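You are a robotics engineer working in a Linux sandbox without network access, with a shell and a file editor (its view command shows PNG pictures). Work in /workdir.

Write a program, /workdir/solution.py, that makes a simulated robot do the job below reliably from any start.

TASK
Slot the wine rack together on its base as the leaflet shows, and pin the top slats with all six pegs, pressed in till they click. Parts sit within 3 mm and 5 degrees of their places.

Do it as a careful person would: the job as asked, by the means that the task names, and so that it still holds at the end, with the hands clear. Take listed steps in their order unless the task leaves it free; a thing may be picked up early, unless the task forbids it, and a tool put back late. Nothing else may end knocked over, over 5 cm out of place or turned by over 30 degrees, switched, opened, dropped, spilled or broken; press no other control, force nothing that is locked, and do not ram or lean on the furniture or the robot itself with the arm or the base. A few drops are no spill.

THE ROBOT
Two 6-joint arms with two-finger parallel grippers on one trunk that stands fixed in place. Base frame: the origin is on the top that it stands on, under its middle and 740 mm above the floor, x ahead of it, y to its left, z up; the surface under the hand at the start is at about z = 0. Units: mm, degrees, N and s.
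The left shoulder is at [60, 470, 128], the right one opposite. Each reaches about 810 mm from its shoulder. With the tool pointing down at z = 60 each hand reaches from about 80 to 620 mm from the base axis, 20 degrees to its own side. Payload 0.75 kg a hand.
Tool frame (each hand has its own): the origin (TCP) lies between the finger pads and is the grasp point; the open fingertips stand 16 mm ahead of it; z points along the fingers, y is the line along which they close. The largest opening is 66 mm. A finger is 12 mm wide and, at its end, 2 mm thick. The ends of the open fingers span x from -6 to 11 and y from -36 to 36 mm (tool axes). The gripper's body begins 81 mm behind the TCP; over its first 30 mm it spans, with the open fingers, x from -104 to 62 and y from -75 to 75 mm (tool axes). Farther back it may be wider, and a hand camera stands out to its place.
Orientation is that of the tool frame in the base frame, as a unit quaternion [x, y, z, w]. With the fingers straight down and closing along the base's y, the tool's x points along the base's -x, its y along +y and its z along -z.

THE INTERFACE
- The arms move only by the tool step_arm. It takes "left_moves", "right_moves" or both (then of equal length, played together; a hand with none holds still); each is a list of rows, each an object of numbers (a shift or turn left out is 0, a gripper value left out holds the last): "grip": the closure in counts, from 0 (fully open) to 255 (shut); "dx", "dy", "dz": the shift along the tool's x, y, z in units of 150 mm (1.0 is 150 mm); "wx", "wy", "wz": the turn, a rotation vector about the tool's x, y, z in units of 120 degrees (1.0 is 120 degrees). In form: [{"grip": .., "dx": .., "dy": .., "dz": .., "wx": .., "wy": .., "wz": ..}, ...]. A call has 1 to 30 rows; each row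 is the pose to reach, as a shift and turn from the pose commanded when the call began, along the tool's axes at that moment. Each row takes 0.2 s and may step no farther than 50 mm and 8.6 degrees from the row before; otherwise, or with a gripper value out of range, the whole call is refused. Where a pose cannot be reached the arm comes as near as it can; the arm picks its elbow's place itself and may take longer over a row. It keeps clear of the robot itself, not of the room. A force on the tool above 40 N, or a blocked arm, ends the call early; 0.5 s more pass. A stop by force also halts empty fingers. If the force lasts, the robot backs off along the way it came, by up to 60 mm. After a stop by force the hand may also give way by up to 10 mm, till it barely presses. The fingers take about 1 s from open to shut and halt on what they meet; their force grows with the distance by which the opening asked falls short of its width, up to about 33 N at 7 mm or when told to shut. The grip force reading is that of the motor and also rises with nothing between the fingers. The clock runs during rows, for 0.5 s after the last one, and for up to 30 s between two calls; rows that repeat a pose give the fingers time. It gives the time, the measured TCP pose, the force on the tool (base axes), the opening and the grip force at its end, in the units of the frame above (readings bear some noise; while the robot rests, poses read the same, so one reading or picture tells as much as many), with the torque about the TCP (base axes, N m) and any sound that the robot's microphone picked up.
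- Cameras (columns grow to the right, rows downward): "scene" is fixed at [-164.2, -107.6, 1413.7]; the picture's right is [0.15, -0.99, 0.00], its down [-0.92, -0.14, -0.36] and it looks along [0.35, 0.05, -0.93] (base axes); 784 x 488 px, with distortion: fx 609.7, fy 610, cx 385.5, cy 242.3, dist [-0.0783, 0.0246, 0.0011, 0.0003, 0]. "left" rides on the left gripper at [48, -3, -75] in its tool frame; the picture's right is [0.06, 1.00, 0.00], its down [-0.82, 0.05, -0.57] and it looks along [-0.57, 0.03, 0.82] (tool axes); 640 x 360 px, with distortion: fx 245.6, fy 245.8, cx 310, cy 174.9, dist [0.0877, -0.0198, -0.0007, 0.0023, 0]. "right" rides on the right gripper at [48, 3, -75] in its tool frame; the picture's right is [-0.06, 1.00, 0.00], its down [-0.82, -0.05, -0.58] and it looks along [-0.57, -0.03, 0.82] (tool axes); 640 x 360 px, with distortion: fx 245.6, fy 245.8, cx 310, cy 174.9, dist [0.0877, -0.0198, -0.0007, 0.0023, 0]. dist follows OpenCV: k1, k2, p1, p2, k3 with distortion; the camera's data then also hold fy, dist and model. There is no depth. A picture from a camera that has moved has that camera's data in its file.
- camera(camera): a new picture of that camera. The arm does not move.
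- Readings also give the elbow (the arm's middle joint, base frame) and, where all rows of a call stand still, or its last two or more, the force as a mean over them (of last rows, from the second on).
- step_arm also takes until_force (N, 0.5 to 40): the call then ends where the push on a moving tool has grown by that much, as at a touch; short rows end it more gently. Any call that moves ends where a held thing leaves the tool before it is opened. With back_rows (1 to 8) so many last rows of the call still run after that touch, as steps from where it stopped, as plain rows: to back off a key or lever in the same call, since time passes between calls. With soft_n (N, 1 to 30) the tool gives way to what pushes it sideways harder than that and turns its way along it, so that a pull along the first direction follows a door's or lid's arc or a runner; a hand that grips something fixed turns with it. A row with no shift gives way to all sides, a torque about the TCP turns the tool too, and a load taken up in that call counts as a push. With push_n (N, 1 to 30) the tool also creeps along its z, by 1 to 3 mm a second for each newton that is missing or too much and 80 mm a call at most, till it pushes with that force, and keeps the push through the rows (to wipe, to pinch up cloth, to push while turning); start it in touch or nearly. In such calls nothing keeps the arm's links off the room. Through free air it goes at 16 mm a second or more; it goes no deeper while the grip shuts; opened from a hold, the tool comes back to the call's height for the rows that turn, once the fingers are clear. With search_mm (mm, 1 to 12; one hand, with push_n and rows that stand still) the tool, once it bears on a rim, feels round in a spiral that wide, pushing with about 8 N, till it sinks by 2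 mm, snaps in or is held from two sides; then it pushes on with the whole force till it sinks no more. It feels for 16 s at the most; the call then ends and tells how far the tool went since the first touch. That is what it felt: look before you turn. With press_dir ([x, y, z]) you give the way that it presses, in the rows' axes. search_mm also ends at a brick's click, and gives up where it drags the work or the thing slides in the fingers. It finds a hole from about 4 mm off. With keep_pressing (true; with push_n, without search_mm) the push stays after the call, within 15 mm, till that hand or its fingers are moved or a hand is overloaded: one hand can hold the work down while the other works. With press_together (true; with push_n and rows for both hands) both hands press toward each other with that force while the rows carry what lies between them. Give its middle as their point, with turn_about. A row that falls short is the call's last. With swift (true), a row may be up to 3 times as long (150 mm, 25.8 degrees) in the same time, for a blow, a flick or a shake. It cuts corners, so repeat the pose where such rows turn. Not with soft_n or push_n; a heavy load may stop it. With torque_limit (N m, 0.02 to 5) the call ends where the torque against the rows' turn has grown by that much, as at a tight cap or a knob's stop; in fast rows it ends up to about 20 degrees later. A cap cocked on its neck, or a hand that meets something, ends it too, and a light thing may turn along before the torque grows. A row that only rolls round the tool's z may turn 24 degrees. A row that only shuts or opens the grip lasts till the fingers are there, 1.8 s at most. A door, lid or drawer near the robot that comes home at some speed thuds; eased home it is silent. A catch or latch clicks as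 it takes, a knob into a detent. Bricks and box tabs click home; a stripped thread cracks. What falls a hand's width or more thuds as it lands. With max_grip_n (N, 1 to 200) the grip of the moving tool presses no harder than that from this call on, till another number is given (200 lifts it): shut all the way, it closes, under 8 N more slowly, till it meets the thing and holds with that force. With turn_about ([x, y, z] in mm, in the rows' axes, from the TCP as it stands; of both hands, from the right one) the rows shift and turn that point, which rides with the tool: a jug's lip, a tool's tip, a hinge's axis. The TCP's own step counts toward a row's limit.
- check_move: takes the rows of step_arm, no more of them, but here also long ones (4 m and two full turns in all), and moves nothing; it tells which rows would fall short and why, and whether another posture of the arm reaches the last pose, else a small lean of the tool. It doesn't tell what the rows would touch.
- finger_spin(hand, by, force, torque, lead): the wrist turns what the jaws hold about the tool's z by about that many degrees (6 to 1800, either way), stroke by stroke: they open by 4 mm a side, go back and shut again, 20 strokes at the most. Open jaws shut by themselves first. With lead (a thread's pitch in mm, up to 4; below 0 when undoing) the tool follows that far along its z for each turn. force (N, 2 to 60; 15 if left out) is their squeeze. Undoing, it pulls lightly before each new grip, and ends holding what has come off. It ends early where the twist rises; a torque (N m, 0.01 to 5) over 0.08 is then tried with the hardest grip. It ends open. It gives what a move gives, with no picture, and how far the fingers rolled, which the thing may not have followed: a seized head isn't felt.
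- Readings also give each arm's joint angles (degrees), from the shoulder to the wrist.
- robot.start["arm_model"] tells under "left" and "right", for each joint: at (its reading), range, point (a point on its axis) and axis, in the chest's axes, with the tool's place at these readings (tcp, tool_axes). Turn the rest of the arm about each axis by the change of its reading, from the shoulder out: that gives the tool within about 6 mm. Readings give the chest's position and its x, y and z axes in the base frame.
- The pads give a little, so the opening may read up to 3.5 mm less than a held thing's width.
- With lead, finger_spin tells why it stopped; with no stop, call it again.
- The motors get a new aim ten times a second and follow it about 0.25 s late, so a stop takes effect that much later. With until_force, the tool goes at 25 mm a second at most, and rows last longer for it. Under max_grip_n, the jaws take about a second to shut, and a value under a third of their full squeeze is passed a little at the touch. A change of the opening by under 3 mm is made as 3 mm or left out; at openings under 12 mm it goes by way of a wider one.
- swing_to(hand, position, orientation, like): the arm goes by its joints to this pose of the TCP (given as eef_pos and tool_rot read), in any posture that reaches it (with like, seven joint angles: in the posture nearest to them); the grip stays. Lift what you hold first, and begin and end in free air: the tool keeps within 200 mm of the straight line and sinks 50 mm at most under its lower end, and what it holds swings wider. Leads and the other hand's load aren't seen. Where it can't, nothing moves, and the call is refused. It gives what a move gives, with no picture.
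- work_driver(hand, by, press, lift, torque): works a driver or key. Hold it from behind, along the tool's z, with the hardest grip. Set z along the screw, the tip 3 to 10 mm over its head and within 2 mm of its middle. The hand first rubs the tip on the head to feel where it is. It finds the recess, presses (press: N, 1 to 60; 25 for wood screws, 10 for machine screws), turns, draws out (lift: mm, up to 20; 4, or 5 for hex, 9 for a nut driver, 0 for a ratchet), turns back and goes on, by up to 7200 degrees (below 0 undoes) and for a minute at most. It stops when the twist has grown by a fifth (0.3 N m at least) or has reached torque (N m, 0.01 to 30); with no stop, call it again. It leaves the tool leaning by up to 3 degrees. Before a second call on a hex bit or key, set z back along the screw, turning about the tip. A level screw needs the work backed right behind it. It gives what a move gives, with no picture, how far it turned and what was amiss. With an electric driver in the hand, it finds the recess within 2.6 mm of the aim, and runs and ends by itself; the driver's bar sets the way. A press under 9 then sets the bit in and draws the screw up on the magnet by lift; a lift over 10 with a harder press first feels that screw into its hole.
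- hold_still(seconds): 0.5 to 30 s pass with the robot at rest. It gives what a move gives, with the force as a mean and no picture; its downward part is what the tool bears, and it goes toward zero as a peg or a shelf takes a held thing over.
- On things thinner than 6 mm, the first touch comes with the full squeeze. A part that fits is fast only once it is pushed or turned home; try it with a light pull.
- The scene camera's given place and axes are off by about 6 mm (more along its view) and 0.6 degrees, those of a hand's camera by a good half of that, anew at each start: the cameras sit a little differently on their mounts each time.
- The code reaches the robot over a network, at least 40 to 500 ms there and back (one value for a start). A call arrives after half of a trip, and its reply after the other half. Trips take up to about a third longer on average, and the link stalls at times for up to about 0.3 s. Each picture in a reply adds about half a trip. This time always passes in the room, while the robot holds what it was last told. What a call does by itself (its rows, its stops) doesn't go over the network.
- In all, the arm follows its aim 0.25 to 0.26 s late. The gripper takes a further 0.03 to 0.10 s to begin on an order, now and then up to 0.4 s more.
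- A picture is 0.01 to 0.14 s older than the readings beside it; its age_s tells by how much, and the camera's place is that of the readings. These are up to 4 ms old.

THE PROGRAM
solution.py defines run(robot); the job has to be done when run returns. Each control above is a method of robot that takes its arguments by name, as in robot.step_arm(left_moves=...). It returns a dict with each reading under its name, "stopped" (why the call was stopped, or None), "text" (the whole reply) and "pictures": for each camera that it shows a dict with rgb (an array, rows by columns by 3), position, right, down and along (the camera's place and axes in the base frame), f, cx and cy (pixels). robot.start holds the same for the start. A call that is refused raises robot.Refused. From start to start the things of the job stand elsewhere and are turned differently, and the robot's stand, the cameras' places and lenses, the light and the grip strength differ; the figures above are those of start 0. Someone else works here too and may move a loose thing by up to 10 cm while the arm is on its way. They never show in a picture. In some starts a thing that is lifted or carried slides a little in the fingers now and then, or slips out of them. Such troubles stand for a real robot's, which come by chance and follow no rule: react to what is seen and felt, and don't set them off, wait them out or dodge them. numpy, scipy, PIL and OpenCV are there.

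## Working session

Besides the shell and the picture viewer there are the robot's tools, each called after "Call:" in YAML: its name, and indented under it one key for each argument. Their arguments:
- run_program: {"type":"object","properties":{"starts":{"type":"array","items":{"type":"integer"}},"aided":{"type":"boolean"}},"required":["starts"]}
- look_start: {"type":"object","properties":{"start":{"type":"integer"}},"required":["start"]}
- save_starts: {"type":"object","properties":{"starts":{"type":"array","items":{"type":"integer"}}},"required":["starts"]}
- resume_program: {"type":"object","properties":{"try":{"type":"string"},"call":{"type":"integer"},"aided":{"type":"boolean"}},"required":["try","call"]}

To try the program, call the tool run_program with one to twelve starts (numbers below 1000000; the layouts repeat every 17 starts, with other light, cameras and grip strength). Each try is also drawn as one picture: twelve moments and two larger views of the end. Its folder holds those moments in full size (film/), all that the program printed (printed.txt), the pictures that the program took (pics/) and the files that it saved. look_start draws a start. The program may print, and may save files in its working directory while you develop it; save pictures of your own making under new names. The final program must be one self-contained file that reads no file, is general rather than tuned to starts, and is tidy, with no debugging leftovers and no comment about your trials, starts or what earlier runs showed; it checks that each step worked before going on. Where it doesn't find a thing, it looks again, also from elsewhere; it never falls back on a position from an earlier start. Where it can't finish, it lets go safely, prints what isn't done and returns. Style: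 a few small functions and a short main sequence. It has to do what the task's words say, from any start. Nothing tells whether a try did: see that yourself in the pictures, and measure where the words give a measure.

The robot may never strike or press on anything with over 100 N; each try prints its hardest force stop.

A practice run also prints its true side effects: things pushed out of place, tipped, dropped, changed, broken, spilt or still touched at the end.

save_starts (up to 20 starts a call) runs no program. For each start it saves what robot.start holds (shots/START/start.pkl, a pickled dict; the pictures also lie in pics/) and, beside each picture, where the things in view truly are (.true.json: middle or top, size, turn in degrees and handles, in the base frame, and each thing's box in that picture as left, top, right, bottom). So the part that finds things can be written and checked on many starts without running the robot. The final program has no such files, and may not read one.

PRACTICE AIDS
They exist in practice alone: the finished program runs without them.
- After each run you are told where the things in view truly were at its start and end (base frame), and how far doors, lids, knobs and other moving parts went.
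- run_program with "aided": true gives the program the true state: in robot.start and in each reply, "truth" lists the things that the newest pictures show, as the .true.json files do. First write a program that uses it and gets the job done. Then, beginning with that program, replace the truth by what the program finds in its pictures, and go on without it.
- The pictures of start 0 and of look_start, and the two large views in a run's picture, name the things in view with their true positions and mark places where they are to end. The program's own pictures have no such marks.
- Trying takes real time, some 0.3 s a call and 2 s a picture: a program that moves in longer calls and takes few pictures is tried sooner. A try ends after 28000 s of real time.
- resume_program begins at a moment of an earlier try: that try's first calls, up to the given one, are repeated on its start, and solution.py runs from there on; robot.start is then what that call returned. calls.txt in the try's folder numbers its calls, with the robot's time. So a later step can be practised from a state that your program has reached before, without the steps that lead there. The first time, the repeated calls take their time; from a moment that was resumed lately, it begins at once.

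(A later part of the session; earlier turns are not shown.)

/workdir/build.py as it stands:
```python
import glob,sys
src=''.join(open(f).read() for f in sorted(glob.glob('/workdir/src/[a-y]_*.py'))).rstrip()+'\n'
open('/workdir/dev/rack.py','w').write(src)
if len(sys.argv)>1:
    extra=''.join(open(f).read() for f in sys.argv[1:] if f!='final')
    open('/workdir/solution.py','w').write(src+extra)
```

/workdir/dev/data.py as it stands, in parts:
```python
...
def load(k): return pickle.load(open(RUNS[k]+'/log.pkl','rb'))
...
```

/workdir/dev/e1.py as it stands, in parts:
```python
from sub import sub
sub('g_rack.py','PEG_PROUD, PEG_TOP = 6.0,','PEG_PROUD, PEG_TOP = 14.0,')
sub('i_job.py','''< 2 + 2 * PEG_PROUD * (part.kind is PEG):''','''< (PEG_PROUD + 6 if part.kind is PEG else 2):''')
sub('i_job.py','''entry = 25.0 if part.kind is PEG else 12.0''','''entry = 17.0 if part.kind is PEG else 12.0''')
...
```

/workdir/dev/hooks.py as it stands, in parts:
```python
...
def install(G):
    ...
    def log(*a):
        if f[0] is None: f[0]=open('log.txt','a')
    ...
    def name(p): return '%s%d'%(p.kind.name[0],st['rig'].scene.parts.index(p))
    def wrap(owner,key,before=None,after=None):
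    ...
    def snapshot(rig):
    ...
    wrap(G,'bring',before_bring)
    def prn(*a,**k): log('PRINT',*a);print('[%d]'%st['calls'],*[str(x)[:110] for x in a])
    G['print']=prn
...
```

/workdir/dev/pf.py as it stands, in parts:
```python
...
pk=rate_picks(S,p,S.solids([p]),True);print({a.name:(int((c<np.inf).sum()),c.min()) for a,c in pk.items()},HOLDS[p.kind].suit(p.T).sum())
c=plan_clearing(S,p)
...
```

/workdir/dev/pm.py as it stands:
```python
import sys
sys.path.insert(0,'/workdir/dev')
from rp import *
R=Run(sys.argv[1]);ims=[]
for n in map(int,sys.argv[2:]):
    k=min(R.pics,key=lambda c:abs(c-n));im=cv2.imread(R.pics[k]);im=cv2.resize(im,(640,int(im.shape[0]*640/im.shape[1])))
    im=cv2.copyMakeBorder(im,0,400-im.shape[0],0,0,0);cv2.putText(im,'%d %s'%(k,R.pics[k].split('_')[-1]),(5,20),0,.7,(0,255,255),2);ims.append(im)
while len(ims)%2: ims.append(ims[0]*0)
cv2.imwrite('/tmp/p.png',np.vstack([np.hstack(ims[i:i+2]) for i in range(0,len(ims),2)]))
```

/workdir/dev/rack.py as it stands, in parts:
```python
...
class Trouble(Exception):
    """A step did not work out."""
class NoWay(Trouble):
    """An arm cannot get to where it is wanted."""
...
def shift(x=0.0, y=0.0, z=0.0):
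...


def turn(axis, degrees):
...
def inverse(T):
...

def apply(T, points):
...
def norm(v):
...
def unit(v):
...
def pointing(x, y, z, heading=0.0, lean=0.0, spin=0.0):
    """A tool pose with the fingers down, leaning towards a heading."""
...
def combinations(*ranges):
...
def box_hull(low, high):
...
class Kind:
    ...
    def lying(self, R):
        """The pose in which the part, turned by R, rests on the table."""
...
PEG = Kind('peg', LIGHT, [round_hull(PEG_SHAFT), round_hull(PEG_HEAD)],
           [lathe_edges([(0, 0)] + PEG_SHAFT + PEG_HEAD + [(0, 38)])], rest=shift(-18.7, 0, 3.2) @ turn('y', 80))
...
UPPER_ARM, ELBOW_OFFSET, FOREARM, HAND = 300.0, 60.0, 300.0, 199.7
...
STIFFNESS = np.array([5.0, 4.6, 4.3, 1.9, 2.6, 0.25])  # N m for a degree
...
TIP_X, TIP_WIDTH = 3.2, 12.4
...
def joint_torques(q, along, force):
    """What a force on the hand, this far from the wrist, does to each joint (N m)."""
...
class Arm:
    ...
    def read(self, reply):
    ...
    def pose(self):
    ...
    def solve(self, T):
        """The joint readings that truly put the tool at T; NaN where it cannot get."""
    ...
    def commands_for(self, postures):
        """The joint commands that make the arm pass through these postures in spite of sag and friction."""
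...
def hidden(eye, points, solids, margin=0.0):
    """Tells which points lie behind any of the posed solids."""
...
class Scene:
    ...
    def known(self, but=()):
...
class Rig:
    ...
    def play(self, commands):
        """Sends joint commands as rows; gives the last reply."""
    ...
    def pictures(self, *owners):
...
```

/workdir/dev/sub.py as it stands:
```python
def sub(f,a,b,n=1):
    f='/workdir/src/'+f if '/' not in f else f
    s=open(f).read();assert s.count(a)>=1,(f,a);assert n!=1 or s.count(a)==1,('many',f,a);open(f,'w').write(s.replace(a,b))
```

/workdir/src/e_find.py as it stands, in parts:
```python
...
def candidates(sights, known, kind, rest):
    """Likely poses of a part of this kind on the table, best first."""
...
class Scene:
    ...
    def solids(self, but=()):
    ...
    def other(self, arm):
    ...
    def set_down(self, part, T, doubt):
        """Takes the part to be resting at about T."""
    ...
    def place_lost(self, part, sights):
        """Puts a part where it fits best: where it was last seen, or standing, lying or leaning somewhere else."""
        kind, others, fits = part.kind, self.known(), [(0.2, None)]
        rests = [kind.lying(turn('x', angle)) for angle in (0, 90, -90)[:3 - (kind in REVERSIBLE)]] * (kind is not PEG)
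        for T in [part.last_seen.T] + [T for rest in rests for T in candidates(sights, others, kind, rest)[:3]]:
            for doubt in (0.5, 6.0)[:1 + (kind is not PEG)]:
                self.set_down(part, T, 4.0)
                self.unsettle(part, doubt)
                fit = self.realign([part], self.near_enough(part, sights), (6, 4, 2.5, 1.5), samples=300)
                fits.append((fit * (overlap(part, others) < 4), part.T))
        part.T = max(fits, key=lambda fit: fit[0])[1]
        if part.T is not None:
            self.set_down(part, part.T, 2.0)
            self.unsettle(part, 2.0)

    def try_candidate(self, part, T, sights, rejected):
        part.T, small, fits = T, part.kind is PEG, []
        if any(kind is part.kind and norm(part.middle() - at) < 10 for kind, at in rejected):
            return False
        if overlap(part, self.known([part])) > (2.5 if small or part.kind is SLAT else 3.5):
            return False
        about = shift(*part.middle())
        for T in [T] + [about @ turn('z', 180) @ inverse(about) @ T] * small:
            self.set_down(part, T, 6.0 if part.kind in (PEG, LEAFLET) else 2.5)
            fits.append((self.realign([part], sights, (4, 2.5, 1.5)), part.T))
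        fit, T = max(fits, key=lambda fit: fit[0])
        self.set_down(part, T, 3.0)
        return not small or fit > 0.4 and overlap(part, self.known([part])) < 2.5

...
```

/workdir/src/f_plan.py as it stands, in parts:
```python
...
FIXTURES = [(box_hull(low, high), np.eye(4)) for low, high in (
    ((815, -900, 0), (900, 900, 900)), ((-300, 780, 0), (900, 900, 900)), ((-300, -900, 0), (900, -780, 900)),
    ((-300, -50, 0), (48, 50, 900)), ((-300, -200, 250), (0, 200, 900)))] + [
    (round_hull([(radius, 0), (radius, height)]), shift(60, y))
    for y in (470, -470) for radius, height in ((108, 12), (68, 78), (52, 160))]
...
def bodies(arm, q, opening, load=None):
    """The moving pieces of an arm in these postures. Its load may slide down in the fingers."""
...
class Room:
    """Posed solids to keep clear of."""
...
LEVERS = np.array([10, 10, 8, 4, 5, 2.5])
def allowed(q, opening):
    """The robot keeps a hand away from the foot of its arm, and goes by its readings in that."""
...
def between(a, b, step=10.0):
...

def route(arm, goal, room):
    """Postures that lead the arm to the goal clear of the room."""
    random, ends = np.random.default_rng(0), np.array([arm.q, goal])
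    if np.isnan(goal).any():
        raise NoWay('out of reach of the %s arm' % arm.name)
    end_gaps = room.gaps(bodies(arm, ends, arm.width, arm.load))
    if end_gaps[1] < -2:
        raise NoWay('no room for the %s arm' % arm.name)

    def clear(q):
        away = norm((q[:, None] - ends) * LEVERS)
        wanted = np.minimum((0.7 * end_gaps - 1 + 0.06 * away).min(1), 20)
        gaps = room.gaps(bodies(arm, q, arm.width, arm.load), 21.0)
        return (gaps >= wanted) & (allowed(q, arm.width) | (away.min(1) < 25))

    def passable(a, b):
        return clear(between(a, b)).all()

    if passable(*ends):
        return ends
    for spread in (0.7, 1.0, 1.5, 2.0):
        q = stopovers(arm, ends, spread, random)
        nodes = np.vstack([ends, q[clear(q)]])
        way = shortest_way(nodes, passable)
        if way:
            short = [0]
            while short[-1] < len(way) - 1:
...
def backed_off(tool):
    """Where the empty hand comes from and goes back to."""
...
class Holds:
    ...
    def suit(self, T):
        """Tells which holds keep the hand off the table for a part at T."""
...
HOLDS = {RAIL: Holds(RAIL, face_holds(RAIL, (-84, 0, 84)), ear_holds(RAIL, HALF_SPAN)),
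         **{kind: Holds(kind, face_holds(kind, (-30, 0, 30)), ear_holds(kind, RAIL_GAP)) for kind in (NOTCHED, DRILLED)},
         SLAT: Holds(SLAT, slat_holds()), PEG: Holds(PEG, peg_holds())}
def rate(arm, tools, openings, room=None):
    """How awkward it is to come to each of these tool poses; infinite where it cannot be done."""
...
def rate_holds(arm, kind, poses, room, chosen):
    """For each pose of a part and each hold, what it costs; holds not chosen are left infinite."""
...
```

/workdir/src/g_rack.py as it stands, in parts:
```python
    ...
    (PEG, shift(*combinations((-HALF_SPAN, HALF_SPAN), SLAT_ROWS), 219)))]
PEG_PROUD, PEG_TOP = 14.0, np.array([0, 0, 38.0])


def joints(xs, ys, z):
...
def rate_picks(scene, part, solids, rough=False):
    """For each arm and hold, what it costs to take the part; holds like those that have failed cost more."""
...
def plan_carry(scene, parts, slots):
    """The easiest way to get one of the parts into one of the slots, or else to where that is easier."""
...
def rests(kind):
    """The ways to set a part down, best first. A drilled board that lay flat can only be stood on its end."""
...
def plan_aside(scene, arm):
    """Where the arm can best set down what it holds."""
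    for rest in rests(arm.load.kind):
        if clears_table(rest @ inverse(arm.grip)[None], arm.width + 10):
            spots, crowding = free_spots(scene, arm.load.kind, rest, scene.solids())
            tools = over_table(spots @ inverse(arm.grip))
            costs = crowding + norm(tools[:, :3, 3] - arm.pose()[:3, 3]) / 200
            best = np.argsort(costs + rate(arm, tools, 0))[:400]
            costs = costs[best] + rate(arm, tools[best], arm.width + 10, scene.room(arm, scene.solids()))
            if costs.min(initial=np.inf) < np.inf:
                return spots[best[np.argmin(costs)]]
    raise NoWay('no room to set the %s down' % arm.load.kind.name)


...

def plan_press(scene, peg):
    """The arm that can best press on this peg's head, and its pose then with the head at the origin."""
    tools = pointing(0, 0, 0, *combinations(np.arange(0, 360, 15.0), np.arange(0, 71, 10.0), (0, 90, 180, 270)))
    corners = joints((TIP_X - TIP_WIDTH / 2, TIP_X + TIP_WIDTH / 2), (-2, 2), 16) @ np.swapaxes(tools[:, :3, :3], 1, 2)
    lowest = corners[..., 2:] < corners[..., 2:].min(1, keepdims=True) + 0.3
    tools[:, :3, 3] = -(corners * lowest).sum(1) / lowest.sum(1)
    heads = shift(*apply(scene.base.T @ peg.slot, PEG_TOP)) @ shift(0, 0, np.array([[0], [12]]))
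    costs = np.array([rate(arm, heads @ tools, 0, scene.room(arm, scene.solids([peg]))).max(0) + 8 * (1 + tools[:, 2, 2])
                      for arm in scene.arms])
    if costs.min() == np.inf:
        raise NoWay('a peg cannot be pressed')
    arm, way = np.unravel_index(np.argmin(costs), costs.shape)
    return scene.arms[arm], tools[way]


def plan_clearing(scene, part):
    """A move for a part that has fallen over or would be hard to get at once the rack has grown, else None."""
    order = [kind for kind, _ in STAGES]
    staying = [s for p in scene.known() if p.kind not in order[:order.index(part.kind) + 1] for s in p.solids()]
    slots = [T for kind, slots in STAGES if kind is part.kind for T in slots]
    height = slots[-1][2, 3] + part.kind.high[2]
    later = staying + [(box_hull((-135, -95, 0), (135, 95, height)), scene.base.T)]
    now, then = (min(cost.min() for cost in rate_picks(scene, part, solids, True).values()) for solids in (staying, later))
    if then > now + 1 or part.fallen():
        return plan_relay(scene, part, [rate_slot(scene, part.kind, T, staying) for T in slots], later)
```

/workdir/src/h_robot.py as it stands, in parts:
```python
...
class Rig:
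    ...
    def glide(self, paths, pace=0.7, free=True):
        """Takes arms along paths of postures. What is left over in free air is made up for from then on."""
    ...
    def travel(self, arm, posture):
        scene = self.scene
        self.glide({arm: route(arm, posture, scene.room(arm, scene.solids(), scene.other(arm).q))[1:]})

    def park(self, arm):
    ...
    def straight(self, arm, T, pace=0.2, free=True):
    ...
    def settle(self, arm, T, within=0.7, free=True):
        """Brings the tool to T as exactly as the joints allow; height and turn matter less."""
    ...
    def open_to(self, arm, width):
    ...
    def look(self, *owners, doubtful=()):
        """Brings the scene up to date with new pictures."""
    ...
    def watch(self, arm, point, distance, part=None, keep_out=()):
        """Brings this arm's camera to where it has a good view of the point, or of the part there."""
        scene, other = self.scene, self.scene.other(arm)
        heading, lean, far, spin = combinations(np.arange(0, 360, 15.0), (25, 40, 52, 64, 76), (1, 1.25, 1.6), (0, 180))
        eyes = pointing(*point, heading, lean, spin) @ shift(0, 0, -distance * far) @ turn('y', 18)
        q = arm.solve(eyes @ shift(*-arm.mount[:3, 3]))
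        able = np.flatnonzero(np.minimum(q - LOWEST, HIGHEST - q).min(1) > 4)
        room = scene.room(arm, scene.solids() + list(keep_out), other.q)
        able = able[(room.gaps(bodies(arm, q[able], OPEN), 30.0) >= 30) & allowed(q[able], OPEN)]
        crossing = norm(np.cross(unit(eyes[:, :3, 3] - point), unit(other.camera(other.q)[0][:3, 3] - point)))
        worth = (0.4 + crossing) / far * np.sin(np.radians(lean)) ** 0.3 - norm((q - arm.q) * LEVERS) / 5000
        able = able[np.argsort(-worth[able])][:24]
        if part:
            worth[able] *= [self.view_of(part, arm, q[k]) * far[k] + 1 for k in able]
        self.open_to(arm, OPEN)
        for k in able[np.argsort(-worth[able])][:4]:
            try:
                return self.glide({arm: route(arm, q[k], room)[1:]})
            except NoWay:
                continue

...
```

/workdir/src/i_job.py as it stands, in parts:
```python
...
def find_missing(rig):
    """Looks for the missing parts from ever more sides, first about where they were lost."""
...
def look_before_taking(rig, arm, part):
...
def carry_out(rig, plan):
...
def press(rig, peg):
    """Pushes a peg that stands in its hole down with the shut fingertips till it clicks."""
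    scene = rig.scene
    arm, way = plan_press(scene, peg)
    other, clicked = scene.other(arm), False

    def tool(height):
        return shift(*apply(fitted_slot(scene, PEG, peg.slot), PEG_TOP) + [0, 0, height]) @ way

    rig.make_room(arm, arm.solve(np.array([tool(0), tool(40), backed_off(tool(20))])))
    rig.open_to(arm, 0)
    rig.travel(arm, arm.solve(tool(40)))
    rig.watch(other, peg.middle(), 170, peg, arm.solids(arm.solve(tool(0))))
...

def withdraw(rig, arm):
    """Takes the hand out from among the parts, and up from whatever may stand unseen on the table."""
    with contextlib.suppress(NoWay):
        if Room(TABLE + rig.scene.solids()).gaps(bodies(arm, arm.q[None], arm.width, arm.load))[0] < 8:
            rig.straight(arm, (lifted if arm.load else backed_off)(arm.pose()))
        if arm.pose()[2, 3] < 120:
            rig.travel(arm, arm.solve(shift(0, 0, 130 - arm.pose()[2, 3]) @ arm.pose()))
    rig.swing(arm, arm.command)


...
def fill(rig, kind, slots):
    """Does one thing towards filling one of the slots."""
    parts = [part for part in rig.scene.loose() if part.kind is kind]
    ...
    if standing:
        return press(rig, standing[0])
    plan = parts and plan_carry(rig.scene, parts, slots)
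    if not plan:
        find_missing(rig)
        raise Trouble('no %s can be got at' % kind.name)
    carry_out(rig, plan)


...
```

```bash
cd /workdir && ./e <<'E'
from sub import sub
# last resort for setting down
sub('g_rack.py','''    for rest in rests(arm.load.kind):
        if clears_table''','''    for rest in rests(arm.load.kind) + [arm.load.kind.lying(shift(*-arm.load.T[:3, 3]) @ arm.load.T)]:
        if clears_table''')
# pegs are carried round the rack
sub('f_plan.py','''def route(arm, goal, room):
    """Postures that lead the arm to the goal clear of the room."""
    random, ends = np.random.default_rng(0), np.array([arm.q, goal])
    if np.isnan(goal).any():
        raise NoWay('out of reach of the %s arm' % arm.name)
    end_gaps = room.gaps(bodies(arm, ends, arm.width, arm.load))
    if end_gaps[1] < -2:
        raise NoWay('no room for the %s arm' % arm.name)

    def clear(q):
        away = norm((q[:, None] - ends) * LEVERS)
        wanted = np.minimum((0.7 * end_gaps - 1 + 0.06 * away).min(1), 20)
        gaps = room.gaps(bodies(arm, q, arm.width, arm.load), 21.0)
        return (gaps >= wanted) & (allowed(q, arm.width) | (away.min(1) < 25))

    def passable(a, b):
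        return clear(between(a, b)).all()

''','''def route(arm, goal, room, shunned=None):
    """Postures that lead the arm to the goal clear of the room, and its load clear of what is shunned."""
    random, ends = np.random.default_rng(0), np.array([arm.q, goal])

    def gaps(q):
        pieces = bodies(arm, q, arm.width, arm.load)
        return np.minimum(room.gaps(pieces), shunned.gaps(pieces[-1:]) if shunned else np.inf)

    def clear(q):
        away = norm((q[:, None] - ends) * LEVERS)
        wanted = np.minimum((0.7 * end_gaps - 1 + 0.06 * away).min(1), 20)
        return (gaps(q) >= wanted) & (allowed(q, arm.width) | (away.min(1) < 25))

    def passable(a, b):
        return clear(between(a, b)).all()

    if np.isnan(goal).any():
        raise NoWay('out of reach of the %s arm' % arm.name)
    end_gaps = gaps(ends)
    if end_gaps[1] < -2:
        raise NoWay('no room for the %s arm' % arm.name)
''')
sub('h_robot.py','''        scene = self.scene
        self.glide({arm: route(arm, posture, scene.room(arm, scene.solids(), scene.other(arm).q))[1:]})
''','''        """Goes to a posture. A peg is carried round the rack if it can be, as it would be lost in there."""
        scene = self.scene
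        room = scene.room(arm, scene.solids(), scene.other(arm).q)
        if arm.load and arm.load.kind is PEG:
            with contextlib.suppress(NoWay):
                return self.glide({arm: route(arm, posture, room, Room([(OVER_RACK, scene.base.T)]))[1:]})
        return self.glide({arm: route(arm, posture, room)[1:]})
''')
sub('g_rack.py','''PEG_PROUD, PEG_TOP = 14.0, np.array([0, 0, 38.0])
''','''PEG_PROUD, PEG_TOP = 14.0, np.array([0, 0, 38.0])
OVER_RACK = box_hull((-85, -75, 0), (85, 75, 900))
''')
# parts that fell on the rack
sub('e_find.py','''        for T in [part.last_seen.T] + [T for rest in rests for T in candidates(sights, others, kind, rest)[:3]]:
''','''        guesses = [T for rest in rests for T in [*candidates(sights, others, kind, rest)[:3], *self.landings(part, rest)]]
        for T in [part.last_seen.T] + guesses:
''')
sub('e_find.py','''    def try_candidate(''','''    def landings(self, part, rest):
        """Poses in which the part may have landed, also on top of others, if it fell from where it was last seen."""
        (x, y, z), along = part.last_seen.middle(), part.last_seen.T[:2, 0]
        room = Room(self.solids([part]))
        for dx, dy, heading in self.random.normal([0, 0, np.degrees(np.arctan2(*along[::-1]))], [15, 15, 8], (3, 3)):
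            fall = shift(x + dx, y + dy, np.linspace(z, 0, 60)) @ turn('z', heading) @ rest
            yield fall[np.argmax(np.r_[room.gaps([(part.kind.points, fall[1:], 0)], 1.0) < 0, True])]

    def try_candidate(''')
# pushing
sub('g_rack.py','''def plan_press(scene, peg):
    """The arm that can best press on this peg's head, and its pose then with the head at the origin."""
    tools = pointing(0, 0, 0, *combinations(np.arange(0, 360, 15.0), np.arange(0, 71, 10.0), (0, 90, 180, 270)))
    corners = joints((TIP_X - TIP_WIDTH / 2, TIP_X + TIP_WIDTH / 2), (-2, 2), 16) @ np.swapaxes(tools[:, :3, :3], 1, 2)
    lowest = corners[..., 2:] < corners[..., 2:].min(1, keepdims=True) + 0.3
    tools[:, :3, 3] = -(corners * lowest).sum(1) / lowest.sum(1)
    heads = shift(*apply(scene.base.T @ peg.slot, PEG_TOP)) @ shift(0, 0, np.array([[0], [12]]))
    costs = np.array([rate(arm, heads @ tools, 0, scene.room(arm, scene.solids([peg]))).max(0) + 8 * (1 + tools[:, 2, 2])
                      for arm in scene.arms])
    if costs.min() == np.inf:
        raise NoWay('a peg cannot be pressed')
    arm, way = np.unravel_index(np.argmin(costs), costs.shape)
    return scene.arms[arm], tools[way]
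''','''def fingertip_ways():
    """Poses of the shut hand whose lowest point is at the origin."""
    tools = pointing(0, 0, 0, *combinations(np.arange(0, 360, 15.0), np.arange(0, 71, 10.0), (0, 90, 180, 270)))
    corners = joints((TIP_X - TIP_WIDTH / 2, TIP_X + TIP_WIDTH / 2), (-2, 2), 16) @ np.swapaxes(tools[:, :3, :3], 1, 2)
    lowest = corners[..., 2:] < corners[..., 2:].min(1, keepdims=True) + 0.3
    tools[:, :3, 3] = -(corners * lowest).sum(1) / lowest.sum(1)
    return tools


def plan_touch(scene, points, part):
    """The arm and the way in which its shut fingertips best get to all these points, the first clear of the part."""
    ways = fingertip_ways()
    tools = shift(*points.T[..., None]) @ ways
    costs = np.array([np.maximum(rate(arm, tools[0], 0, scene.room(arm, scene.solids())),
                                 rate(arm, tools[1:], 0, scene.room(arm, scene.solids([part]))).max(0))
                      + 8 * (1 + ways[:, 2, 2]) for arm in scene.arms])
    if costs.min() == np.inf:
        raise NoWay('the %s cannot be touched' % part.kind.name)
    arm, way = np.unravel_index(np.argmin(costs), costs.shape)
    return scene.arms[arm], ways[way]


def pushes(scene, part, count=400):
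    """Random pushes on the sides of a part: the fingertips' paths, and where the part would then be."""
    E, R, middle = part.kind.edges, part.T[:3, :3].T, part.middle()
    points, normals = apply(part.T, np.r_[E[:, :3], E[:, :3]]), np.r_[E[:, 6:9], E[:, 9:12]] @ R
    k = scene.random.choice(np.flatnonzero((np.abs(normals[:, 2]) < 0.7) & (points[:, 2] < points[:, 2].min() + 5)), count)
    at, way = points[k] * [1, 1, 0] + [0, 0, points[:, 2].min() + 4], unit(-normals[k] * [1, 1, 0])
    lever, length = at - middle, scene.random.uniform(20, 90, count)
    arm = np.cross(lever, way)[:, 2]
    angle = np.degrees(length * arm / (norm(lever) ** 2 + points[:, :2].var(0).sum()))
    paths = at[:, None] + way[:, None] * np.c_[0 * length - 9, length / 2, length][..., None]
    goals = shift(*paths[:, 2].T) @ turn('z', angle) @ shift(*-at.T) @ part.T
    return paths[np.abs(angle) < 30], goals[np.abs(angle) < 30]


def plan_push(scene, part):
    """A push that leaves the part easier to take: the arm, its first and last pose, and the part's pose then."""
    (paths, goals), others, holds = pushes(scene, part), scene.solids([part]), HOLDS[part.kind]
    gaps = Room(FIXTURES + others).gaps([(part.kind.points, np.r_[part.T[None], goals], 0)], 80.0)
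    free = gaps[1:] > min(gaps[0] - 1, 3)
    paths, goals, gaps = paths[free], goals[free], gaps[1:][free]
    costs = np.min([rate_holds(arm, part.kind, goals, scene.room(arm, others), holds.suit(part.T)).min(1)
                    for arm in scene.arms], 0)
    for k in np.argsort(np.minimum(costs, 20) + 100 / (np.maximum(gaps, 0) + 10))[:30]:
        with contextlib.suppress(NoWay):
            arm, way = plan_touch(scene, paths[k], part)
            return arm, shift(*paths[k, 0]) @ way, shift(*paths[k, 2]) @ way, goals[k]
    raise NoWay('the %s cannot be pushed free' % part.kind.name)
''')
sub('i_job.py','''    arm, way = plan_press(scene, peg)
''','''    arm, way = plan_touch(scene, apply(scene.base.T @ peg.slot, PEG_TOP + joints(0, 0, 0) + [[0, 0, 26], [0, 0, 12], [0, 0, 0]]), peg)
'''.replace(' + joints(0, 0, 0)',''))
sub('i_job.py','''def withdraw(rig, arm):''','''def push_free(rig, part):
    """Pushes a part that no hand can get round to where there is more room."""
    scene = rig.scene
    arm, start, end, goal = plan_push(scene, part)
    rig.park(scene.other(arm))
    rig.open_to(arm, 0)
    rig.travel(arm, arm.solve(backed_off(start)))
    look_before_taking(rig, arm, part)
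    rig.settle(arm, start, 2.0, free=False)
    rig.straight(arm, end, 0.1, free=False)
    scene.set_down(part, goal, 8.0)
    rig.straight(arm, shift(*4 * unit(start[:3, 3] - end[:3, 3])) @ backed_off(end))
    rig.look(arm, scene.overview, doubtful=[part])


def withdraw(rig, arm):''')
sub('i_job.py','''    plan = parts and plan_carry(rig.scene, parts, slots)
    if not plan:
        find_missing(rig)
        raise Trouble('no %s can be got at' % kind.name)
    carry_out(rig, plan)
''','''    if not parts:
        find_missing(rig)
        raise Trouble('no %s was to be seen' % kind.name)
    plan = plan_carry(rig.scene, parts, slots)
    if plan:
        carry_out(rig, plan)
    else:
        push_free(rig, rig.scene.random.choice(parts))
''')
E
cat >> dev/pf.py <<'E'
t=time.process_time()
arm,a,b,g=plan_push(S,p);print(arm.name,a[:3,3],b[:3,3],a[:3,2],'goal',apply(g,p.kind.middle),g[:2,0].round(2).tolist(),p.T[:2,0].round(2).tolist(),'base',S.base.T[:2,3],S.base.T[:2,0].round(2).tolist(),time.process_time()-t)
p.T=g;pk=rate_picks(S,p,S.solids([p]),True);print({a.name:(int((c<np.inf).sum()),c.min()) for a,c in pk.items()})
E
cd dev;  python3 pf.py 022_start57 11 347 376;python3 pf.py 022_start52 7 126 160
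```

```text
slat [423.2 -97.2   6. ] False
{'left': (0, np.float64(inf)), 'right': (0, np.float64(inf))} 160
0.16350674899999973
rail [452.1 384.1   7. ] True
{'left': (3, np.float64(4.912351029452122)), 'right': (0, np.float64(inf))} 58
left 14.901353546811743 lean [15, 75] [[   0.4   -0.9    0.   557.7]
 [   0.9    0.4    0.  -154.6]
 [   0.     0.     1.     0. ]] [119.   10.2  62.2] 12.0
0.4478714460000006
left [498.6 285.6  21.5] [460.9 314.   21.5] [-0.2 -0.3 -0.9] goal [431.3 410.9   7. ] [-0.03, 1.0] [-0.14, 0.99] base [368.5 136. ] [-0.02, 1.0] 3.302042299
{'left': (11, np.float64(4.90857272854509)), 'right': (0, np.float64(inf))}Traceback (most recent call last):
  File "/workdir/dev/pf.py", line 16, in <module>
    arm,a,b,g=plan_push(S,p);print(arm.name,a[:3,3],b[:3,3],a[:3,2],'goal',apply(g,p.kind.middle),g[:2,0].round(2).tolist(),p.T[:2,0].round(2).tolist(),'base',S.base.T[:2,3],S.base.T[:2,0].round(2).tolist(),time.process_time()-t)
              ~~~~~~~~~^^^^^
  File "/workdir/dev/rack.py", line 1495, in plan_push
    raise NoWay('the %s cannot be pushed free' % part.kind.name)
rack.NoWay: the slat cannot be pushed free
```

```bash
cd /workdir/dev && cat > /tmp/t.py <<'E'
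import sys;sys.path.insert(0,'/workdir/dev');sys.argv=['x','022_start57','11','347','376']
src=open('/workdir/dev/pf.py').read().split('t=time.process_time()\narm')[0];exec(src)
print('base',S.base.T[:2,3],S.base.T[:2,0].round(2).tolist());print('slat in base',apply(inverse(S.base.T),apply(p.T,np.array([[-125,0,0],[125,0,0.]]))),apply(p.T,np.array([[-125,0,0],[125,0,0.]])))
for q in S.known(): print(name(S,q),q.middle(),end=' ')
paths,goals=pushes(S,p);others=S.solids([p])
gaps = Room(FIXTURES + others).gaps([(p.kind.points, np.r_[p.T[None], goals], 0)], 80.0);print(gaps[0],len(goals),(gaps[1:]>min(gaps[0]-1,3)).sum())
for k in np.flatnonzero(gaps[1:]>min(gaps[0]-1,3)):
    try: plan_touch(S,paths[k],p);ok=1
    except NoWay: ok=0
    print(paths[k,0],paths[k,2],gaps[k+1].round(),ok)
E
python3 /tmp/t.py | head -70; python3 pm.py 022_start57 353 354 355
```

```text
slat [423.2 -97.2   6. ] False
{'left': (0, np.float64(inf)), 'right': (0, np.float64(inf))} 160
0.16206540700000005
base [345.    8.1] [0.99, 0.1]
slat in base [[ -57.5 -102.2    0.5]
 [ 191.6 -123.1   -0.1]] [[298.2 -99.5   0.4]
 [548.2 -94.9  -0.3]]
b0 [345.    8.1  18. ] p1 [ 485.6 -248.    11. ] d2 [241.1  -3.2 198.5] d3 [450.6  17.9 198.2] n4 [240.9  -3.1  98.2] n5 [450.2  18.2  98.1] r6 [340.   65.1 148.2] r7 [351.2 -50.5 148.3] r8 [351.3 -49.9  48.1] r9 [339.5  65.7  48. ] s10 [144.1 -19.    6. ] s11 [423.2 -97.2   6. ] s12 [439.  282.8   6. ] l13 [573.4 195.2  40.3] p14 [ 548.5 -409.6    6.5] p15 [ 656.7 -192.     6.6] p16 [ 553.  -156.3    6.5] p17 [ 435.6 -463.2    6.4] p18 [ 307.3 -487.     6.4] 2.243701026096261 400 124
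[556.9 -77.3   3.6] [464.  -79.    3.6] 6.0 1
[490.2 -67.    3.6] [ 490.8 -101.1    3.6] 2.0 0
[556.8 -74.8   3.6] [467.  -76.4   3.6] 8.0 1
[315.2 -70.1   3.6] [ 316.5 -143.5    3.6] 17.0 0
[475.2 -67.3   3.6] [ 476.3 -130.5    3.6] 2.0 0
[289.1 -92.1   3.6] [330.9 -91.4   3.6] 5.0 1
[320.2 -70.1   3.6] [ 321.9 -163.     3.6] 16.0 0
[556.9 -77.3   3.6] [478.3 -78.7   3.6] 5.0 1
[ 289.3 -102.1    3.6] [ 373.5 -100.6    3.6] 9.0 1
[460.2 -67.5   3.6] [ 461.1 -119.1    3.6] 3.0 0
[395.2 -68.7   3.6] [ 396.2 -123.1    3.6] 8.0 0
[435.2 -68.    3.6] [ 436.2 -126.2    3.6] 3.0 0
[445.2 -67.8   3.6] [445.7 -96.8   3.6] 9.0 0
[400.2 -68.6   3.6] [ 401.7 -155.1    3.6] 2.0 0
[380.2 -69.    3.6] [ 381.9 -166.7    3.6] 4.0 0
[288.9 -79.6   3.6] [386.  -77.9   3.6] 10.0 0
[470.2 -67.3   3.6] [ 471.3 -131.6    3.6] 1.0 0
[385.2 -68.9   3.6] [ 386.6 -147.     3.6] 6.0 0
[556.9 -77.3   3.6] [487.9 -78.5   3.6] 3.0 1
[557.  -87.3   3.6] [521.5 -87.9   3.6] 2.0 1
[445.2 -67.8   3.6] [ 445.8 -102.     3.6] 3.0 0
[330.2 -69.9   3.6] [ 331.2 -128.9    3.6] 19.0 0
[380.2 -69.    3.6] [ 381.7 -155.6    3.6] 8.0 0
[360.2 -69.3   3.6] [ 361.7 -156.1    3.6] 18.0 0
[289.1 -92.1   3.6] [355.3 -90.9   3.6] 7.0 1
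[ 289.6 -119.6    3.6] [ 375.5 -118.1    3.6] 5.0 1
[425.2 -68.2   3.6] [ 426.2 -124.6    3.6] 3.0 0
[360.2 -69.3   3.6] [ 360.9 -107.2    3.6] 23.0 0
[289.2 -97.1   3.6] [337.8 -96.2   3.6] 6.0 1
[305.2 -70.3   3.6] [ 306.3 -133.2    3.6] 15.0 0
[ 289.3 -107.1    3.6] [ 341.3 -106.2    3.6] 6.0 1
[289.  -87.1   3.6] [341.1 -86.2   3.6] 6.0 0
[360.2 -69.3   3.6] [ 361.9 -164.4    3.6] 15.0 0
[289.1 -92.1   3.6] [329.5 -91.4   3.6] 5.0 1
[289.1 -92.1   3.6] [357.1 -90.9   3.6] 7.0 1
[380.2 -69.    3.6] [ 381.2 -125.6    3.6] 17.0 0
[556.9 -77.3   3.6] [463.2 -79.    3.6] 6.0 1
[410.2 -68.4   3.6] [ 411.4 -138.7    3.6] 3.0 0
[ 289.3 -107.1    3.6] [ 368.4 -105.7    3.6] 8.0 1
[ 289.3 -102.1    3.6] [ 381.3 -100.5    3.6] 9.0 1
[350.2 -69.5   3.6] [ 351.1 -122.4    3.6] 24.0 0
[310.2 -70.2   3.6] [ 311.  -116.     3.6] 15.0 0
[320.2 -70.1   3.6] [ 321.7 -156.6    3.6] 17.0 0
[ 289.3 -102.1    3.6] [ 336.2 -101.3    3.6] 5.0 1
[310.2 -70.2   3.6] [ 311.9 -167.5    3.6] 13.0 0
[288.9 -79.6   3.6] [349.5 -78.5   3.6] 7.0 0
[289.  -87.1   3.6] [370.4 -85.7   3.6] 8.0 0
[330.2 -69.9   3.6] [ 331.6 -149.7    3.6] 20.0 0
[475.2 -67.3   3.6] [475.7 -99.1   3.6] 4.0 0
[380.2 -69.    3.6] [ 381.9 -164.1    3.6] 5.0 0
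[380.2 -69.    3.6] [ 381.7 -155.5    3.6] 8.0 0
[325.2 -70.    3.6] [ 326.7 -156.6    3.6] 18.0 0
[ 289.3 -107.1    3.6] [ 366.  -105.7    3.6] 8.0 1
[405.2 -68.5   3.6] [ 406.6 -150.5    3.6] 2.0 0
[330.2 -69.9   3.6] [ 331.6 -151.2    3.6] 19.0 0
[ 289.3 -102.1    3.6] [ 324.3 -101.5    3.6] 4.0 1
[350.2 -69.5   3.6] [ 350.8 -105.1    3.6] 20.0 0
[ 289.3 -107.1    3.6] [ 336.9 -106.3    3.6] 5.0 1
[ 289.6 -119.6    3.6] [ 385.7 -117.9    3.6] 5.0 1
[330.2 -69.9   3.6] [ 331.9 -167.5    3.6] 19.0 0
[ 289.3 -102.1    3.6] [ 376.8 -100.5    3.6] 9.0 1
[405.2 -68.5   3.6] [ 406.7 -152.     3.6] 2.0 0
```

View /tmp/p.png

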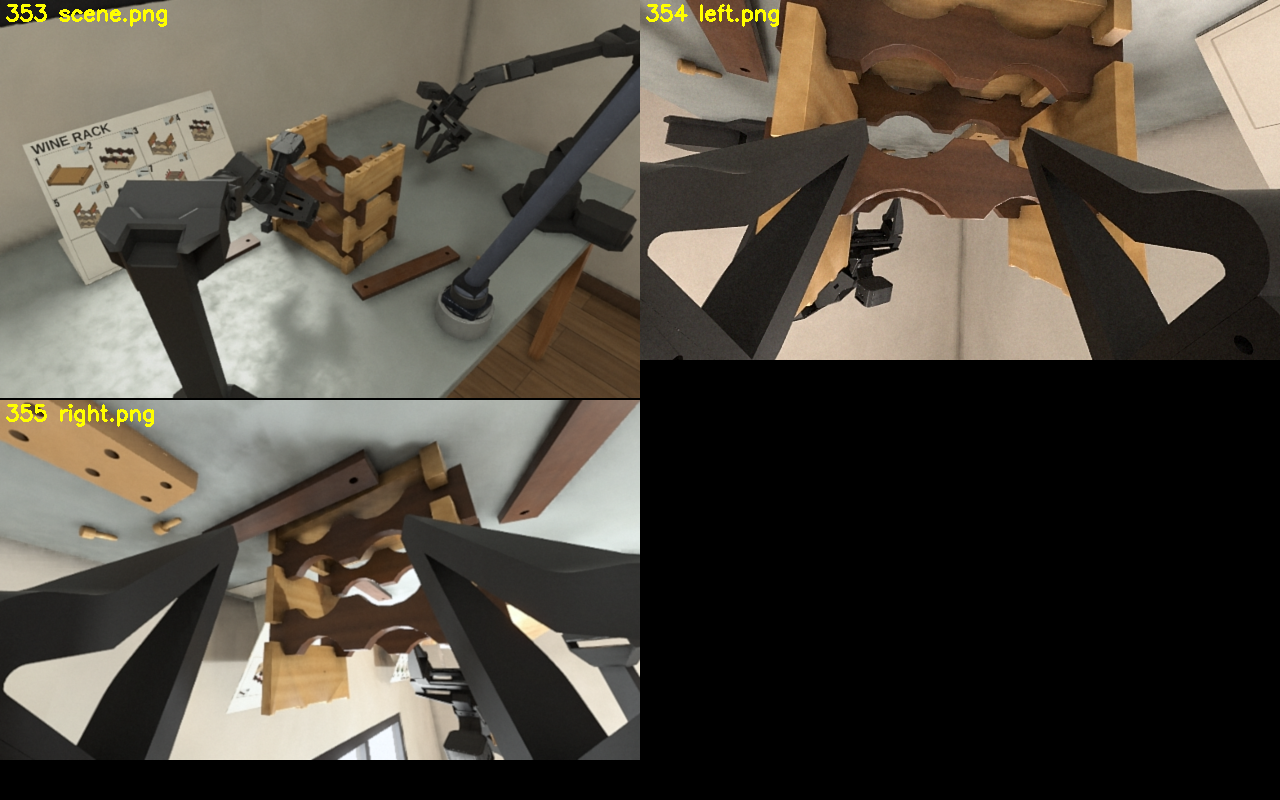

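```bash
cd /workdir && cat > dev/s3.py <<'E'
S=rig.scene;rig.pictures(*rig.arms);S.parts[19].last_seen=None
find_missing_=None
for a in rig.arms: rig.park(a)
p=S.parts[11];p.T=shift(423.2,-97.2,0)@turn('z',1);S.set_down(p,p.T,1.0)
for d,F in (((0,-50),3),((0,25),6),((-30,-20),10)):
    at=p.middle()+[0,0,6];d=np.r_[d,0]
    arm,way=plan_touch(S,np.array([at+[0,0,8],at,at+d]),p);log('way',arm.name,way[:3,2].round(2).tolist(),way[:3,1].round(2).tolist())
    tool=shift(*at)@way
    rig.open_to(arm,0);rig.travel(arm,arm.solve(shift(0,0,20)@tool));rig.look(arm,S.overview)
    rig.settle(arm,shift(0,0,4)@tool,1.5)
    q=arm.solve(shift(*np.linspace(0,1,16)[None]*d[:,None])@tool);q=np.vstack([q[:1],q[:1],q[:1],q])
    strain=joint_torques(q,HAND+16,[0,0,-F])/STIFFNESS
    r=rig.play({arm:arm.commands_for(q)+strain});log('dragged',arm.pose()[:3,3]-tool[:3,3],r[arm.name+'_force'])
    rig.straight(arm,shift(0,0,40)@arm.pose())
    old=p.middle();S.set_down(p,shift(*d/2)@p.T,15.0);rig.look(arm,S.overview,doubtful=[p]);print(d,F,p.middle()-old,p.T[:2,0].round(2).tolist())
E
echo '{"resume":"/workdir/runs/022_start57/snap/0401.pkl","script":"/workdir/dev/s3.py"}' > dev/cfg.json
```

```text
(no output)
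```

Call:
resume_program:
  try: "022_start57"
  call: 401

```text
start 57: the program ran to its end; ended at 852 s after 33 calls; force stops 0; side effects: none; picture: runs/025_start57/film.png
truly, at the start (base frame, mm): wine rack base middle [345.0, 6.0, 18.0], turned -174.0 degrees; scalloped rail middle [335.0, 265.0, 28.0], turned 84.0 degrees; scalloped rail middle [257.0, 297.0, 28.0], turned 85.0 degrees; notched side board middle [246.0, -251.0, 38.0], turned -81.0 degrees; notched side board middle [290.0, -260.0, 38.0], turned -90.0 degrees; scalloped rail middle [495.0, 157.0, 28.0], turned 90.0 degrees; scalloped rail middle [384.0, 254.0, 28.0], turned -88.0 degrees; drilled side board middle [343.0, -272.0, 38.0], turned -85.0 degrees; drilled side board middle [417.0, -250.0, 38.0], turned -95.0 degrees; top slat middle [145.0, -20.0, 6.0], turned 77.0 degrees; top slat middle [440.0, 280.0, 6.0], turned -90.0 degrees; top slat middle [364.0, -398.0, 6.0], turned -2.0 degrees; oak peg middle [297.0, -127.0, 6.0], turned -166.0 degrees; oak peg middle [656.0, -195.0, 6.0], turned 31.0 degrees; oak peg middle [434.0, -465.0, 6.0], turned -78.0 degrees; oak peg middle [552.0, -159.0, 6.0], turned -139.0 degrees
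truly, at the end (base frame, mm): wine rack base middle [345.0, 6.0, 18.0], turned -174.0 degrees; scalloped rail middle [341.0, 63.0, 148.0], turned 6.0 degrees; scalloped rail middle [351.0, -52.0, 148.0], turned 6.0 degrees; notched side board middle [241.0, -5.0, 98.0], turned 96.0 degrees; notched side board middle [450.0, 16.0, 98.0], turned -84.0 degrees; scalloped rail middle [351.0, -52.0, 48.0], turned -174.0 degrees; scalloped rail middle [340.0, 64.0, 48.0], turned 6.0 degrees; drilled side board middle [451.0, 16.0, 198.0], turned -85.0 degrees; drilled side board middle [242.0, -5.0, 198.0], turned -85.0 degrees; top slat middle [145.0, -20.0, 6.0], turned 77.0 degrees; top slat middle [440.0, 280.0, 6.0], turned -90.0 degrees; top slat middle [419.0, -105.0, 6.0], turned -180.0 degrees; oak peg middle [547.0, -412.0, 6.0], turned 20.0 degrees; oak peg middle [656.0, -195.0, 6.0], turned 31.0 degrees; oak peg middle [62.0, -160.0, 6.0], turned -102.0 degrees; oak peg middle [434.0, -465.0, 6.0], turned -78.0 degrees
[415] [  0 -50   0] 3 [ 0.2 -4.6  0.1] [1.0, 0.01]
[424] [ 0 25  0] 6 [6.9 1.2 0. ] [1.0, 0.01]
[434] [-30 -20   0] 10 [-3.5 -2.3  0.3] [1.0, 0.01]
calls 434 clock 850.7 cpu 3
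home d2 d3 n4 n5 r6 r7 r8 r9
```

```bash
cd /workdir && cat runs/025_start57/log.txt | cut -c1-200; python3 dev/pm.py 025_start57 405 406 407 408 409 410 411 412 413 414 415 2>&1 | tail -3
```

```text
[404 797s]   travel r [ 272.9 -437.8  310.5] err [ 1.2 -0.9  0.2]
[404 797s] way right [-0.09, 0.33, -0.94] [0.97, 0.26, 0.0]
[405 800s]   grip r 0 -> 0.0
[407 806s]   travel r [ 423.4 -100.    48.6] err [-0.5 -0.3  0.5]
[409 806s]   look r:0.66 s:0.80 | r8 [0.1 0.1 0. ] 0.40/58
[410 809s]   straight r d [  0.5   0.3 -16.5] err [0.5 1.2 2.6] [-0.2  0.2  0.1] F [1.4 1.1 2.9] 
[411 810s]   straight r d [-0.5 -1.2 -2.6] err [ 0.5  0.4 -0.2] [ 0.   0.  -0.2] F [-0.3  0.6  2.5] 
[412 815s] dragged [ -1.6 -51.1  -5.9] [6.4, 4.1, -1.3]
[413 817s]   straight r d [ 0.  0. 40.] err [-0.7 -1.5 -3. ] [ 0.3 -0.2 -0.1] F [-0.4  0.1 -4.3] 
[415 817s]   look r:0.84 s:0.80 | s11 [ 0.2 20.4  0.1] 0.94/140
[415 817s] PRINT [  0 -50   0] 3 [ 0.2 -4.6  0.1] [1.0, 0.01]
[415 817s] way right [0.0, 0.64, -0.77] [-0.0, 0.77, 0.64]
[416 820s]   grip r 0 -> 0.0
[417 824s]   travel r [ 426.7 -109.9   47.6] err [0.2 0.7 2. ]
[419 824s]   look r:0.73 s:0.80 | 
[420 826s]   straight r d [ -0.2  -0.6 -17.9] err [0.5 0.7 2.1] [-0.1 -0.3 -0. ] F [1.8 1.2 3. ] 
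[421 831s] dragged [-0.5 22.7 -3.1] [-2.9, -4.0, 6.3]
[422 833s]   straight r d [ 0.  0. 40.] err [-1.8 -0.5 -3.3] [0.1 0.4 0.2] F [-0.5 -0.8 -3.4] 
[424 833s]   look r:0.67 s:0.80 | s11 [  6.9 -11.3   0. ] 0.26/57
[424 833s] PRINT [ 0 25  0] 6 [6.9 1.2 0. ] [1.0, 0.01]
[424 833s] way right [-0.09, 0.33, -0.94] [0.97, 0.26, 0.0]
[425 835s]   grip r 0 -> 0.0
[426 840s]   travel r [ 431.5 -104.1   48.9] err [ 0.5 -0.9  0.8]
[428 840s]   chase s11
[428 840s]   look r:0.61 s:0.79 | r8 [-0.   0.2  0. ] 0.46/44 ; s11 [-7.6 -0.6  0.1] 0.74/140
[429 842s]   straight r d [ -0.5   0.9 -16.8] err [1.4 0.8 1.8] [-0.5 -0.   0.1] F [0.6 1.1 2.6] 
[430 844s]   straight r d [-1.4 -0.8 -1.8] err [0.1 0.4 0.3] [-0.1  0.1 -0. ] F [1.  1.9 1.1] 
[431 848s] dragged [-28.7 -20.2  -0.3] [7.9, 5.3, 5.2]
[432 851s]   straight r d [ 0.  0. 40.] err [-1.4 -0.7 -4. ] [ 0.6 -0.4 -0.2] F [-1.  -0.3 -3. ] 
[434 851s]   look r:0.75 s:0.80 | s11 [11.5  7.7  0.3] 0.90/162
[434 851s] PRINT [-30 -20   0] 10 [-3.5 -2.3  0.3] [1.0, 0.01]
```

```bash
cd /workdir && python3 - <<'E'
s=open('/workdir/src/g_rack.py').read()
a=s.index('def pushes(');b=s.index('def plan_clearing(')
new='''def pushes(scene, part, count=1500):
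    """Random pushes on the sides of a part: the fingertips' paths, and about where the part would then be."""
    E, random = part.kind.edges, scene.random
    points, normals = apply(part.T, np.r_[E[:, :3], E[:, :3]]), np.r_[E[:, 6:9], E[:, 9:12]] @ part.T[:3, :3].T
    bottom = points[:, 2].min()
    k = random.choice(np.flatnonzero((np.abs(normals[:, 2]) < 0.7) & (points[:, 2] < bottom + 5)), count)
    at, length = np.c_[points[k, :2], np.full(count, bottom + 4)], random.uniform(20, 90, count)
    way = turn('z', np.degrees(np.arctan2(-normals[k, 1], -normals[k, 0])) + random.uniform(-20, 20, count))[:, :3, 0]
    lever = at - part.middle()
    angle = np.degrees(length * np.cross(lever, way)[:, 2] / (norm(lever) ** 2 + points[:, :2].var(0).sum()))
    paths = at[:, None] + way[:, None] * np.c_[np.full(count, -10), length / 2, length][..., None]
    goals = shift(*paths[:, 2].T) @ turn('z', angle * random.uniform(0.5, 1, count)) @ shift(*-at.T) @ part.T
    return paths[np.abs(angle) < 40], goals[np.abs(angle) < 40]


def plan_push(scene, part):
    """A push that leaves the part easier to take: the arm, its first and last pose, and the part's pose then."""
    (paths, goals), kind = pushes(scene, part), part.kind
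    solids = scene.solids([other for other in scene.parts if other is part or other.kind is PEG])
    room, poses = Room(FIXTURES + solids), np.r_[part.T[None], goals]
    gaps, fingers = room.gaps([(kind.points, poses, 0)]), room.gaps([(joints(0, 0, 25), shift(*paths[:, 0].T), 0)])
    free = np.flatnonzero((gaps[1:] > min(gaps[0] - 1, 3)) & (fingers > 20))[:150]
    costs = [rate_holds(arm, kind, goals[free], scene.room(arm, solids), HOLDS[kind].suit(part.T)) for arm in scene.arms]
    costs = np.min(costs, (0, 2), initial=20) - room.gaps([(kind.middle[None], goals[free], 0)], 120.0) / 20
    for k in free[np.argsort(costs)]:
        with contextlib.suppress(NoWay):
            arm, way = plan_touch(scene, paths[k], part)
            return arm, shift(*paths[k, 0]) @ way, shift(*paths[k, 2]) @ way, goals[k]
    raise NoWay('the %s cannot be pushed free' % kind.name)


'''
open('/workdir/src/g_rack.py','w').write(s[:a]+new+s[b:])
E
./e <<'E'
from sub import sub
sub('h_robot.py','''        worth = (0.4 + crossing) / far * np.sin(np.radians(lean)) ** 0.3 - norm((q - arm.q) * LEVERS) / 5000
''','''        worth = (0.4 + crossing) / far * np.sin(np.radians(lean)) ** 0.3 - norm((q - arm.q) * LEVERS) / 5000
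        if not part:
            worth -= hidden(point, eyes[:, :3, 3], scene.solids())
''')
E
cd dev; python3 - <<'E'
s=open('pf.py').read()
a=s.index('t=time.process_time()\narm')
s=s[:a]+'''for n in range(4):
    t=time.process_time()
    arm,a,b,g=plan_push(S,p);print(arm.name,a[:3,3],b[:3,3],a[:3,2],'goal',apply(g,p.kind.middle),g[:2,0].round(2).tolist(),time.process_time()-t)
    p.T=g;pk=rate_picks(S,p,S.solids([p]),True);print({a.name:(int((c<np.inf).sum()),c.min()) for a,c in pk.items()})
    if min(c.min() for c in pk.values())<np.inf: break
'''
open('pf.py','w').write(s)
E
python3 pf.py 022_start57 11 347 376
```

```text
slat [423.2 -97.2   6. ] False
{'left': (0, np.float64(inf)), 'right': (0, np.float64(inf))} 160
0.13591682699999996
right [ 288.6 -113.    19.7] [ 383.5 -128.7   19.7] [ 0.   0.3 -0.9] goal [ 506.4 -100.1    6. ] [0.99, 0.11] 11.261873773
{'left': (0, np.float64(inf)), 'right': (1, np.float64(2.2609371638794777))}
```

```bash
cd /workdir && echo '{"resume":"/workdir/runs/022_start57/snap/0401.pkl","lost":[11]}' > dev/cfg.json; python3 - <<'E'
s=open('dev/hooks.py').read()
s=s.replace("    def prn(","    wrap(G,'plan_push',None,lambda r,m,S,p:(snapshot(st['rig']),log('PUSH',name(p),p.middle(),r[0].name,r[1][:3,3],r[2][:3,3],'->',apply(r[3],p.kind.middle))))\n    def prn(",1)
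open('dev/hooks.py','w').write(s)
E
python3 build.py
```

```text
(no output)
```

Call:
resume_program:
  try: "022_start57"
  call: 401

```text
start 57: the program ran to its end; ended at 1349 s after 284 calls; force stops 0; side effects: none; picture: runs/026_start57/film.png
truly, at the start (base frame, mm): wine rack base middle [345.0, 6.0, 18.0], turned -174.0 degrees; scalloped rail middle [335.0, 265.0, 28.0], turned 84.0 degrees; scalloped rail middle [257.0, 297.0, 28.0], turned 85.0 degrees; notched side board middle [246.0, -251.0, 38.0], turned -81.0 degrees; notched side board middle [290.0, -260.0, 38.0], turned -90.0 degrees; scalloped rail middle [495.0, 157.0, 28.0], turned 90.0 degrees; scalloped rail middle [384.0, 254.0, 28.0], turned -88.0 degrees; drilled side board middle [343.0, -272.0, 38.0], turned -85.0 degrees; drilled side board middle [417.0, -250.0, 38.0], turned -95.0 degrees; top slat middle [145.0, -20.0, 6.0], turned 77.0 degrees; top slat middle [440.0, 280.0, 6.0], turned -90.0 degrees; top slat middle [364.0, -398.0, 6.0], turned -2.0 degrees; oak peg middle [297.0, -127.0, 6.0], turned -166.0 degrees; oak peg middle [656.0, -195.0, 6.0], turned 31.0 degrees; oak peg middle [434.0, -465.0, 6.0], turned -78.0 degrees; oak peg middle [552.0, -159.0, 6.0], turned -139.0 degrees
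truly, at the end (base frame, mm): wine rack base middle [345.0, 6.0, 18.0], turned -174.0 degrees; scalloped rail middle [339.0, 63.0, 148.0], turned 6.0 degrees; scalloped rail middle [350.0, -53.0, 148.0], turned 6.0 degrees; notched side board middle [241.0, -5.0, 98.0], turned 96.0 degrees; notched side board middle [449.0, 16.0, 98.0], turned -84.0 degrees; scalloped rail middle [351.0, -52.0, 48.0], turned -174.0 degrees; scalloped rail middle [340.0, 64.0, 48.0], turned 6.0 degrees; drilled side board middle [449.0, 15.0, 198.0], turned -85.0 degrees; drilled side board middle [240.0, -6.0, 198.0], turned -85.0 degrees; top slat middle [349.0, -51.0, 239.0], turned 6.0 degrees; top slat middle [339.0, 60.0, 239.0], turned 6.0 degrees; top slat middle [344.0, 5.0, 239.0], turned 6.0 degrees; oak peg middle [245.0, -61.0, 238.0], turned -82.0 degrees; oak peg middle [656.0, -192.0, 6.0], turned 30.0 degrees; oak peg middle [240.0, -6.0, 238.0], turned -85.0 degrees; oak peg middle [527.0, -212.0, 6.0], turned -161.0 degrees
[658] Trying again, as out of reach of the right arm
[660] Trying again, as no way for the right arm
[662] Trying again, as no way for the right arm
[664] Trying again, as no way for the right arm
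[666] Trying again, as no way for the right arm
[668] Trying again, as no way for the right arm
[670] Trying again, as no way for the right arm
[672] Trying again, as no way for the right arm
[674] Trying again, as no way for the right arm
[685] Not in place: peg, peg, peg
calls 685 clock 1348.4 cpu 40
home d2 d3 n4 n5 r6 r7 r8 r9 s10 s11 s12 p14 p17 p18
```

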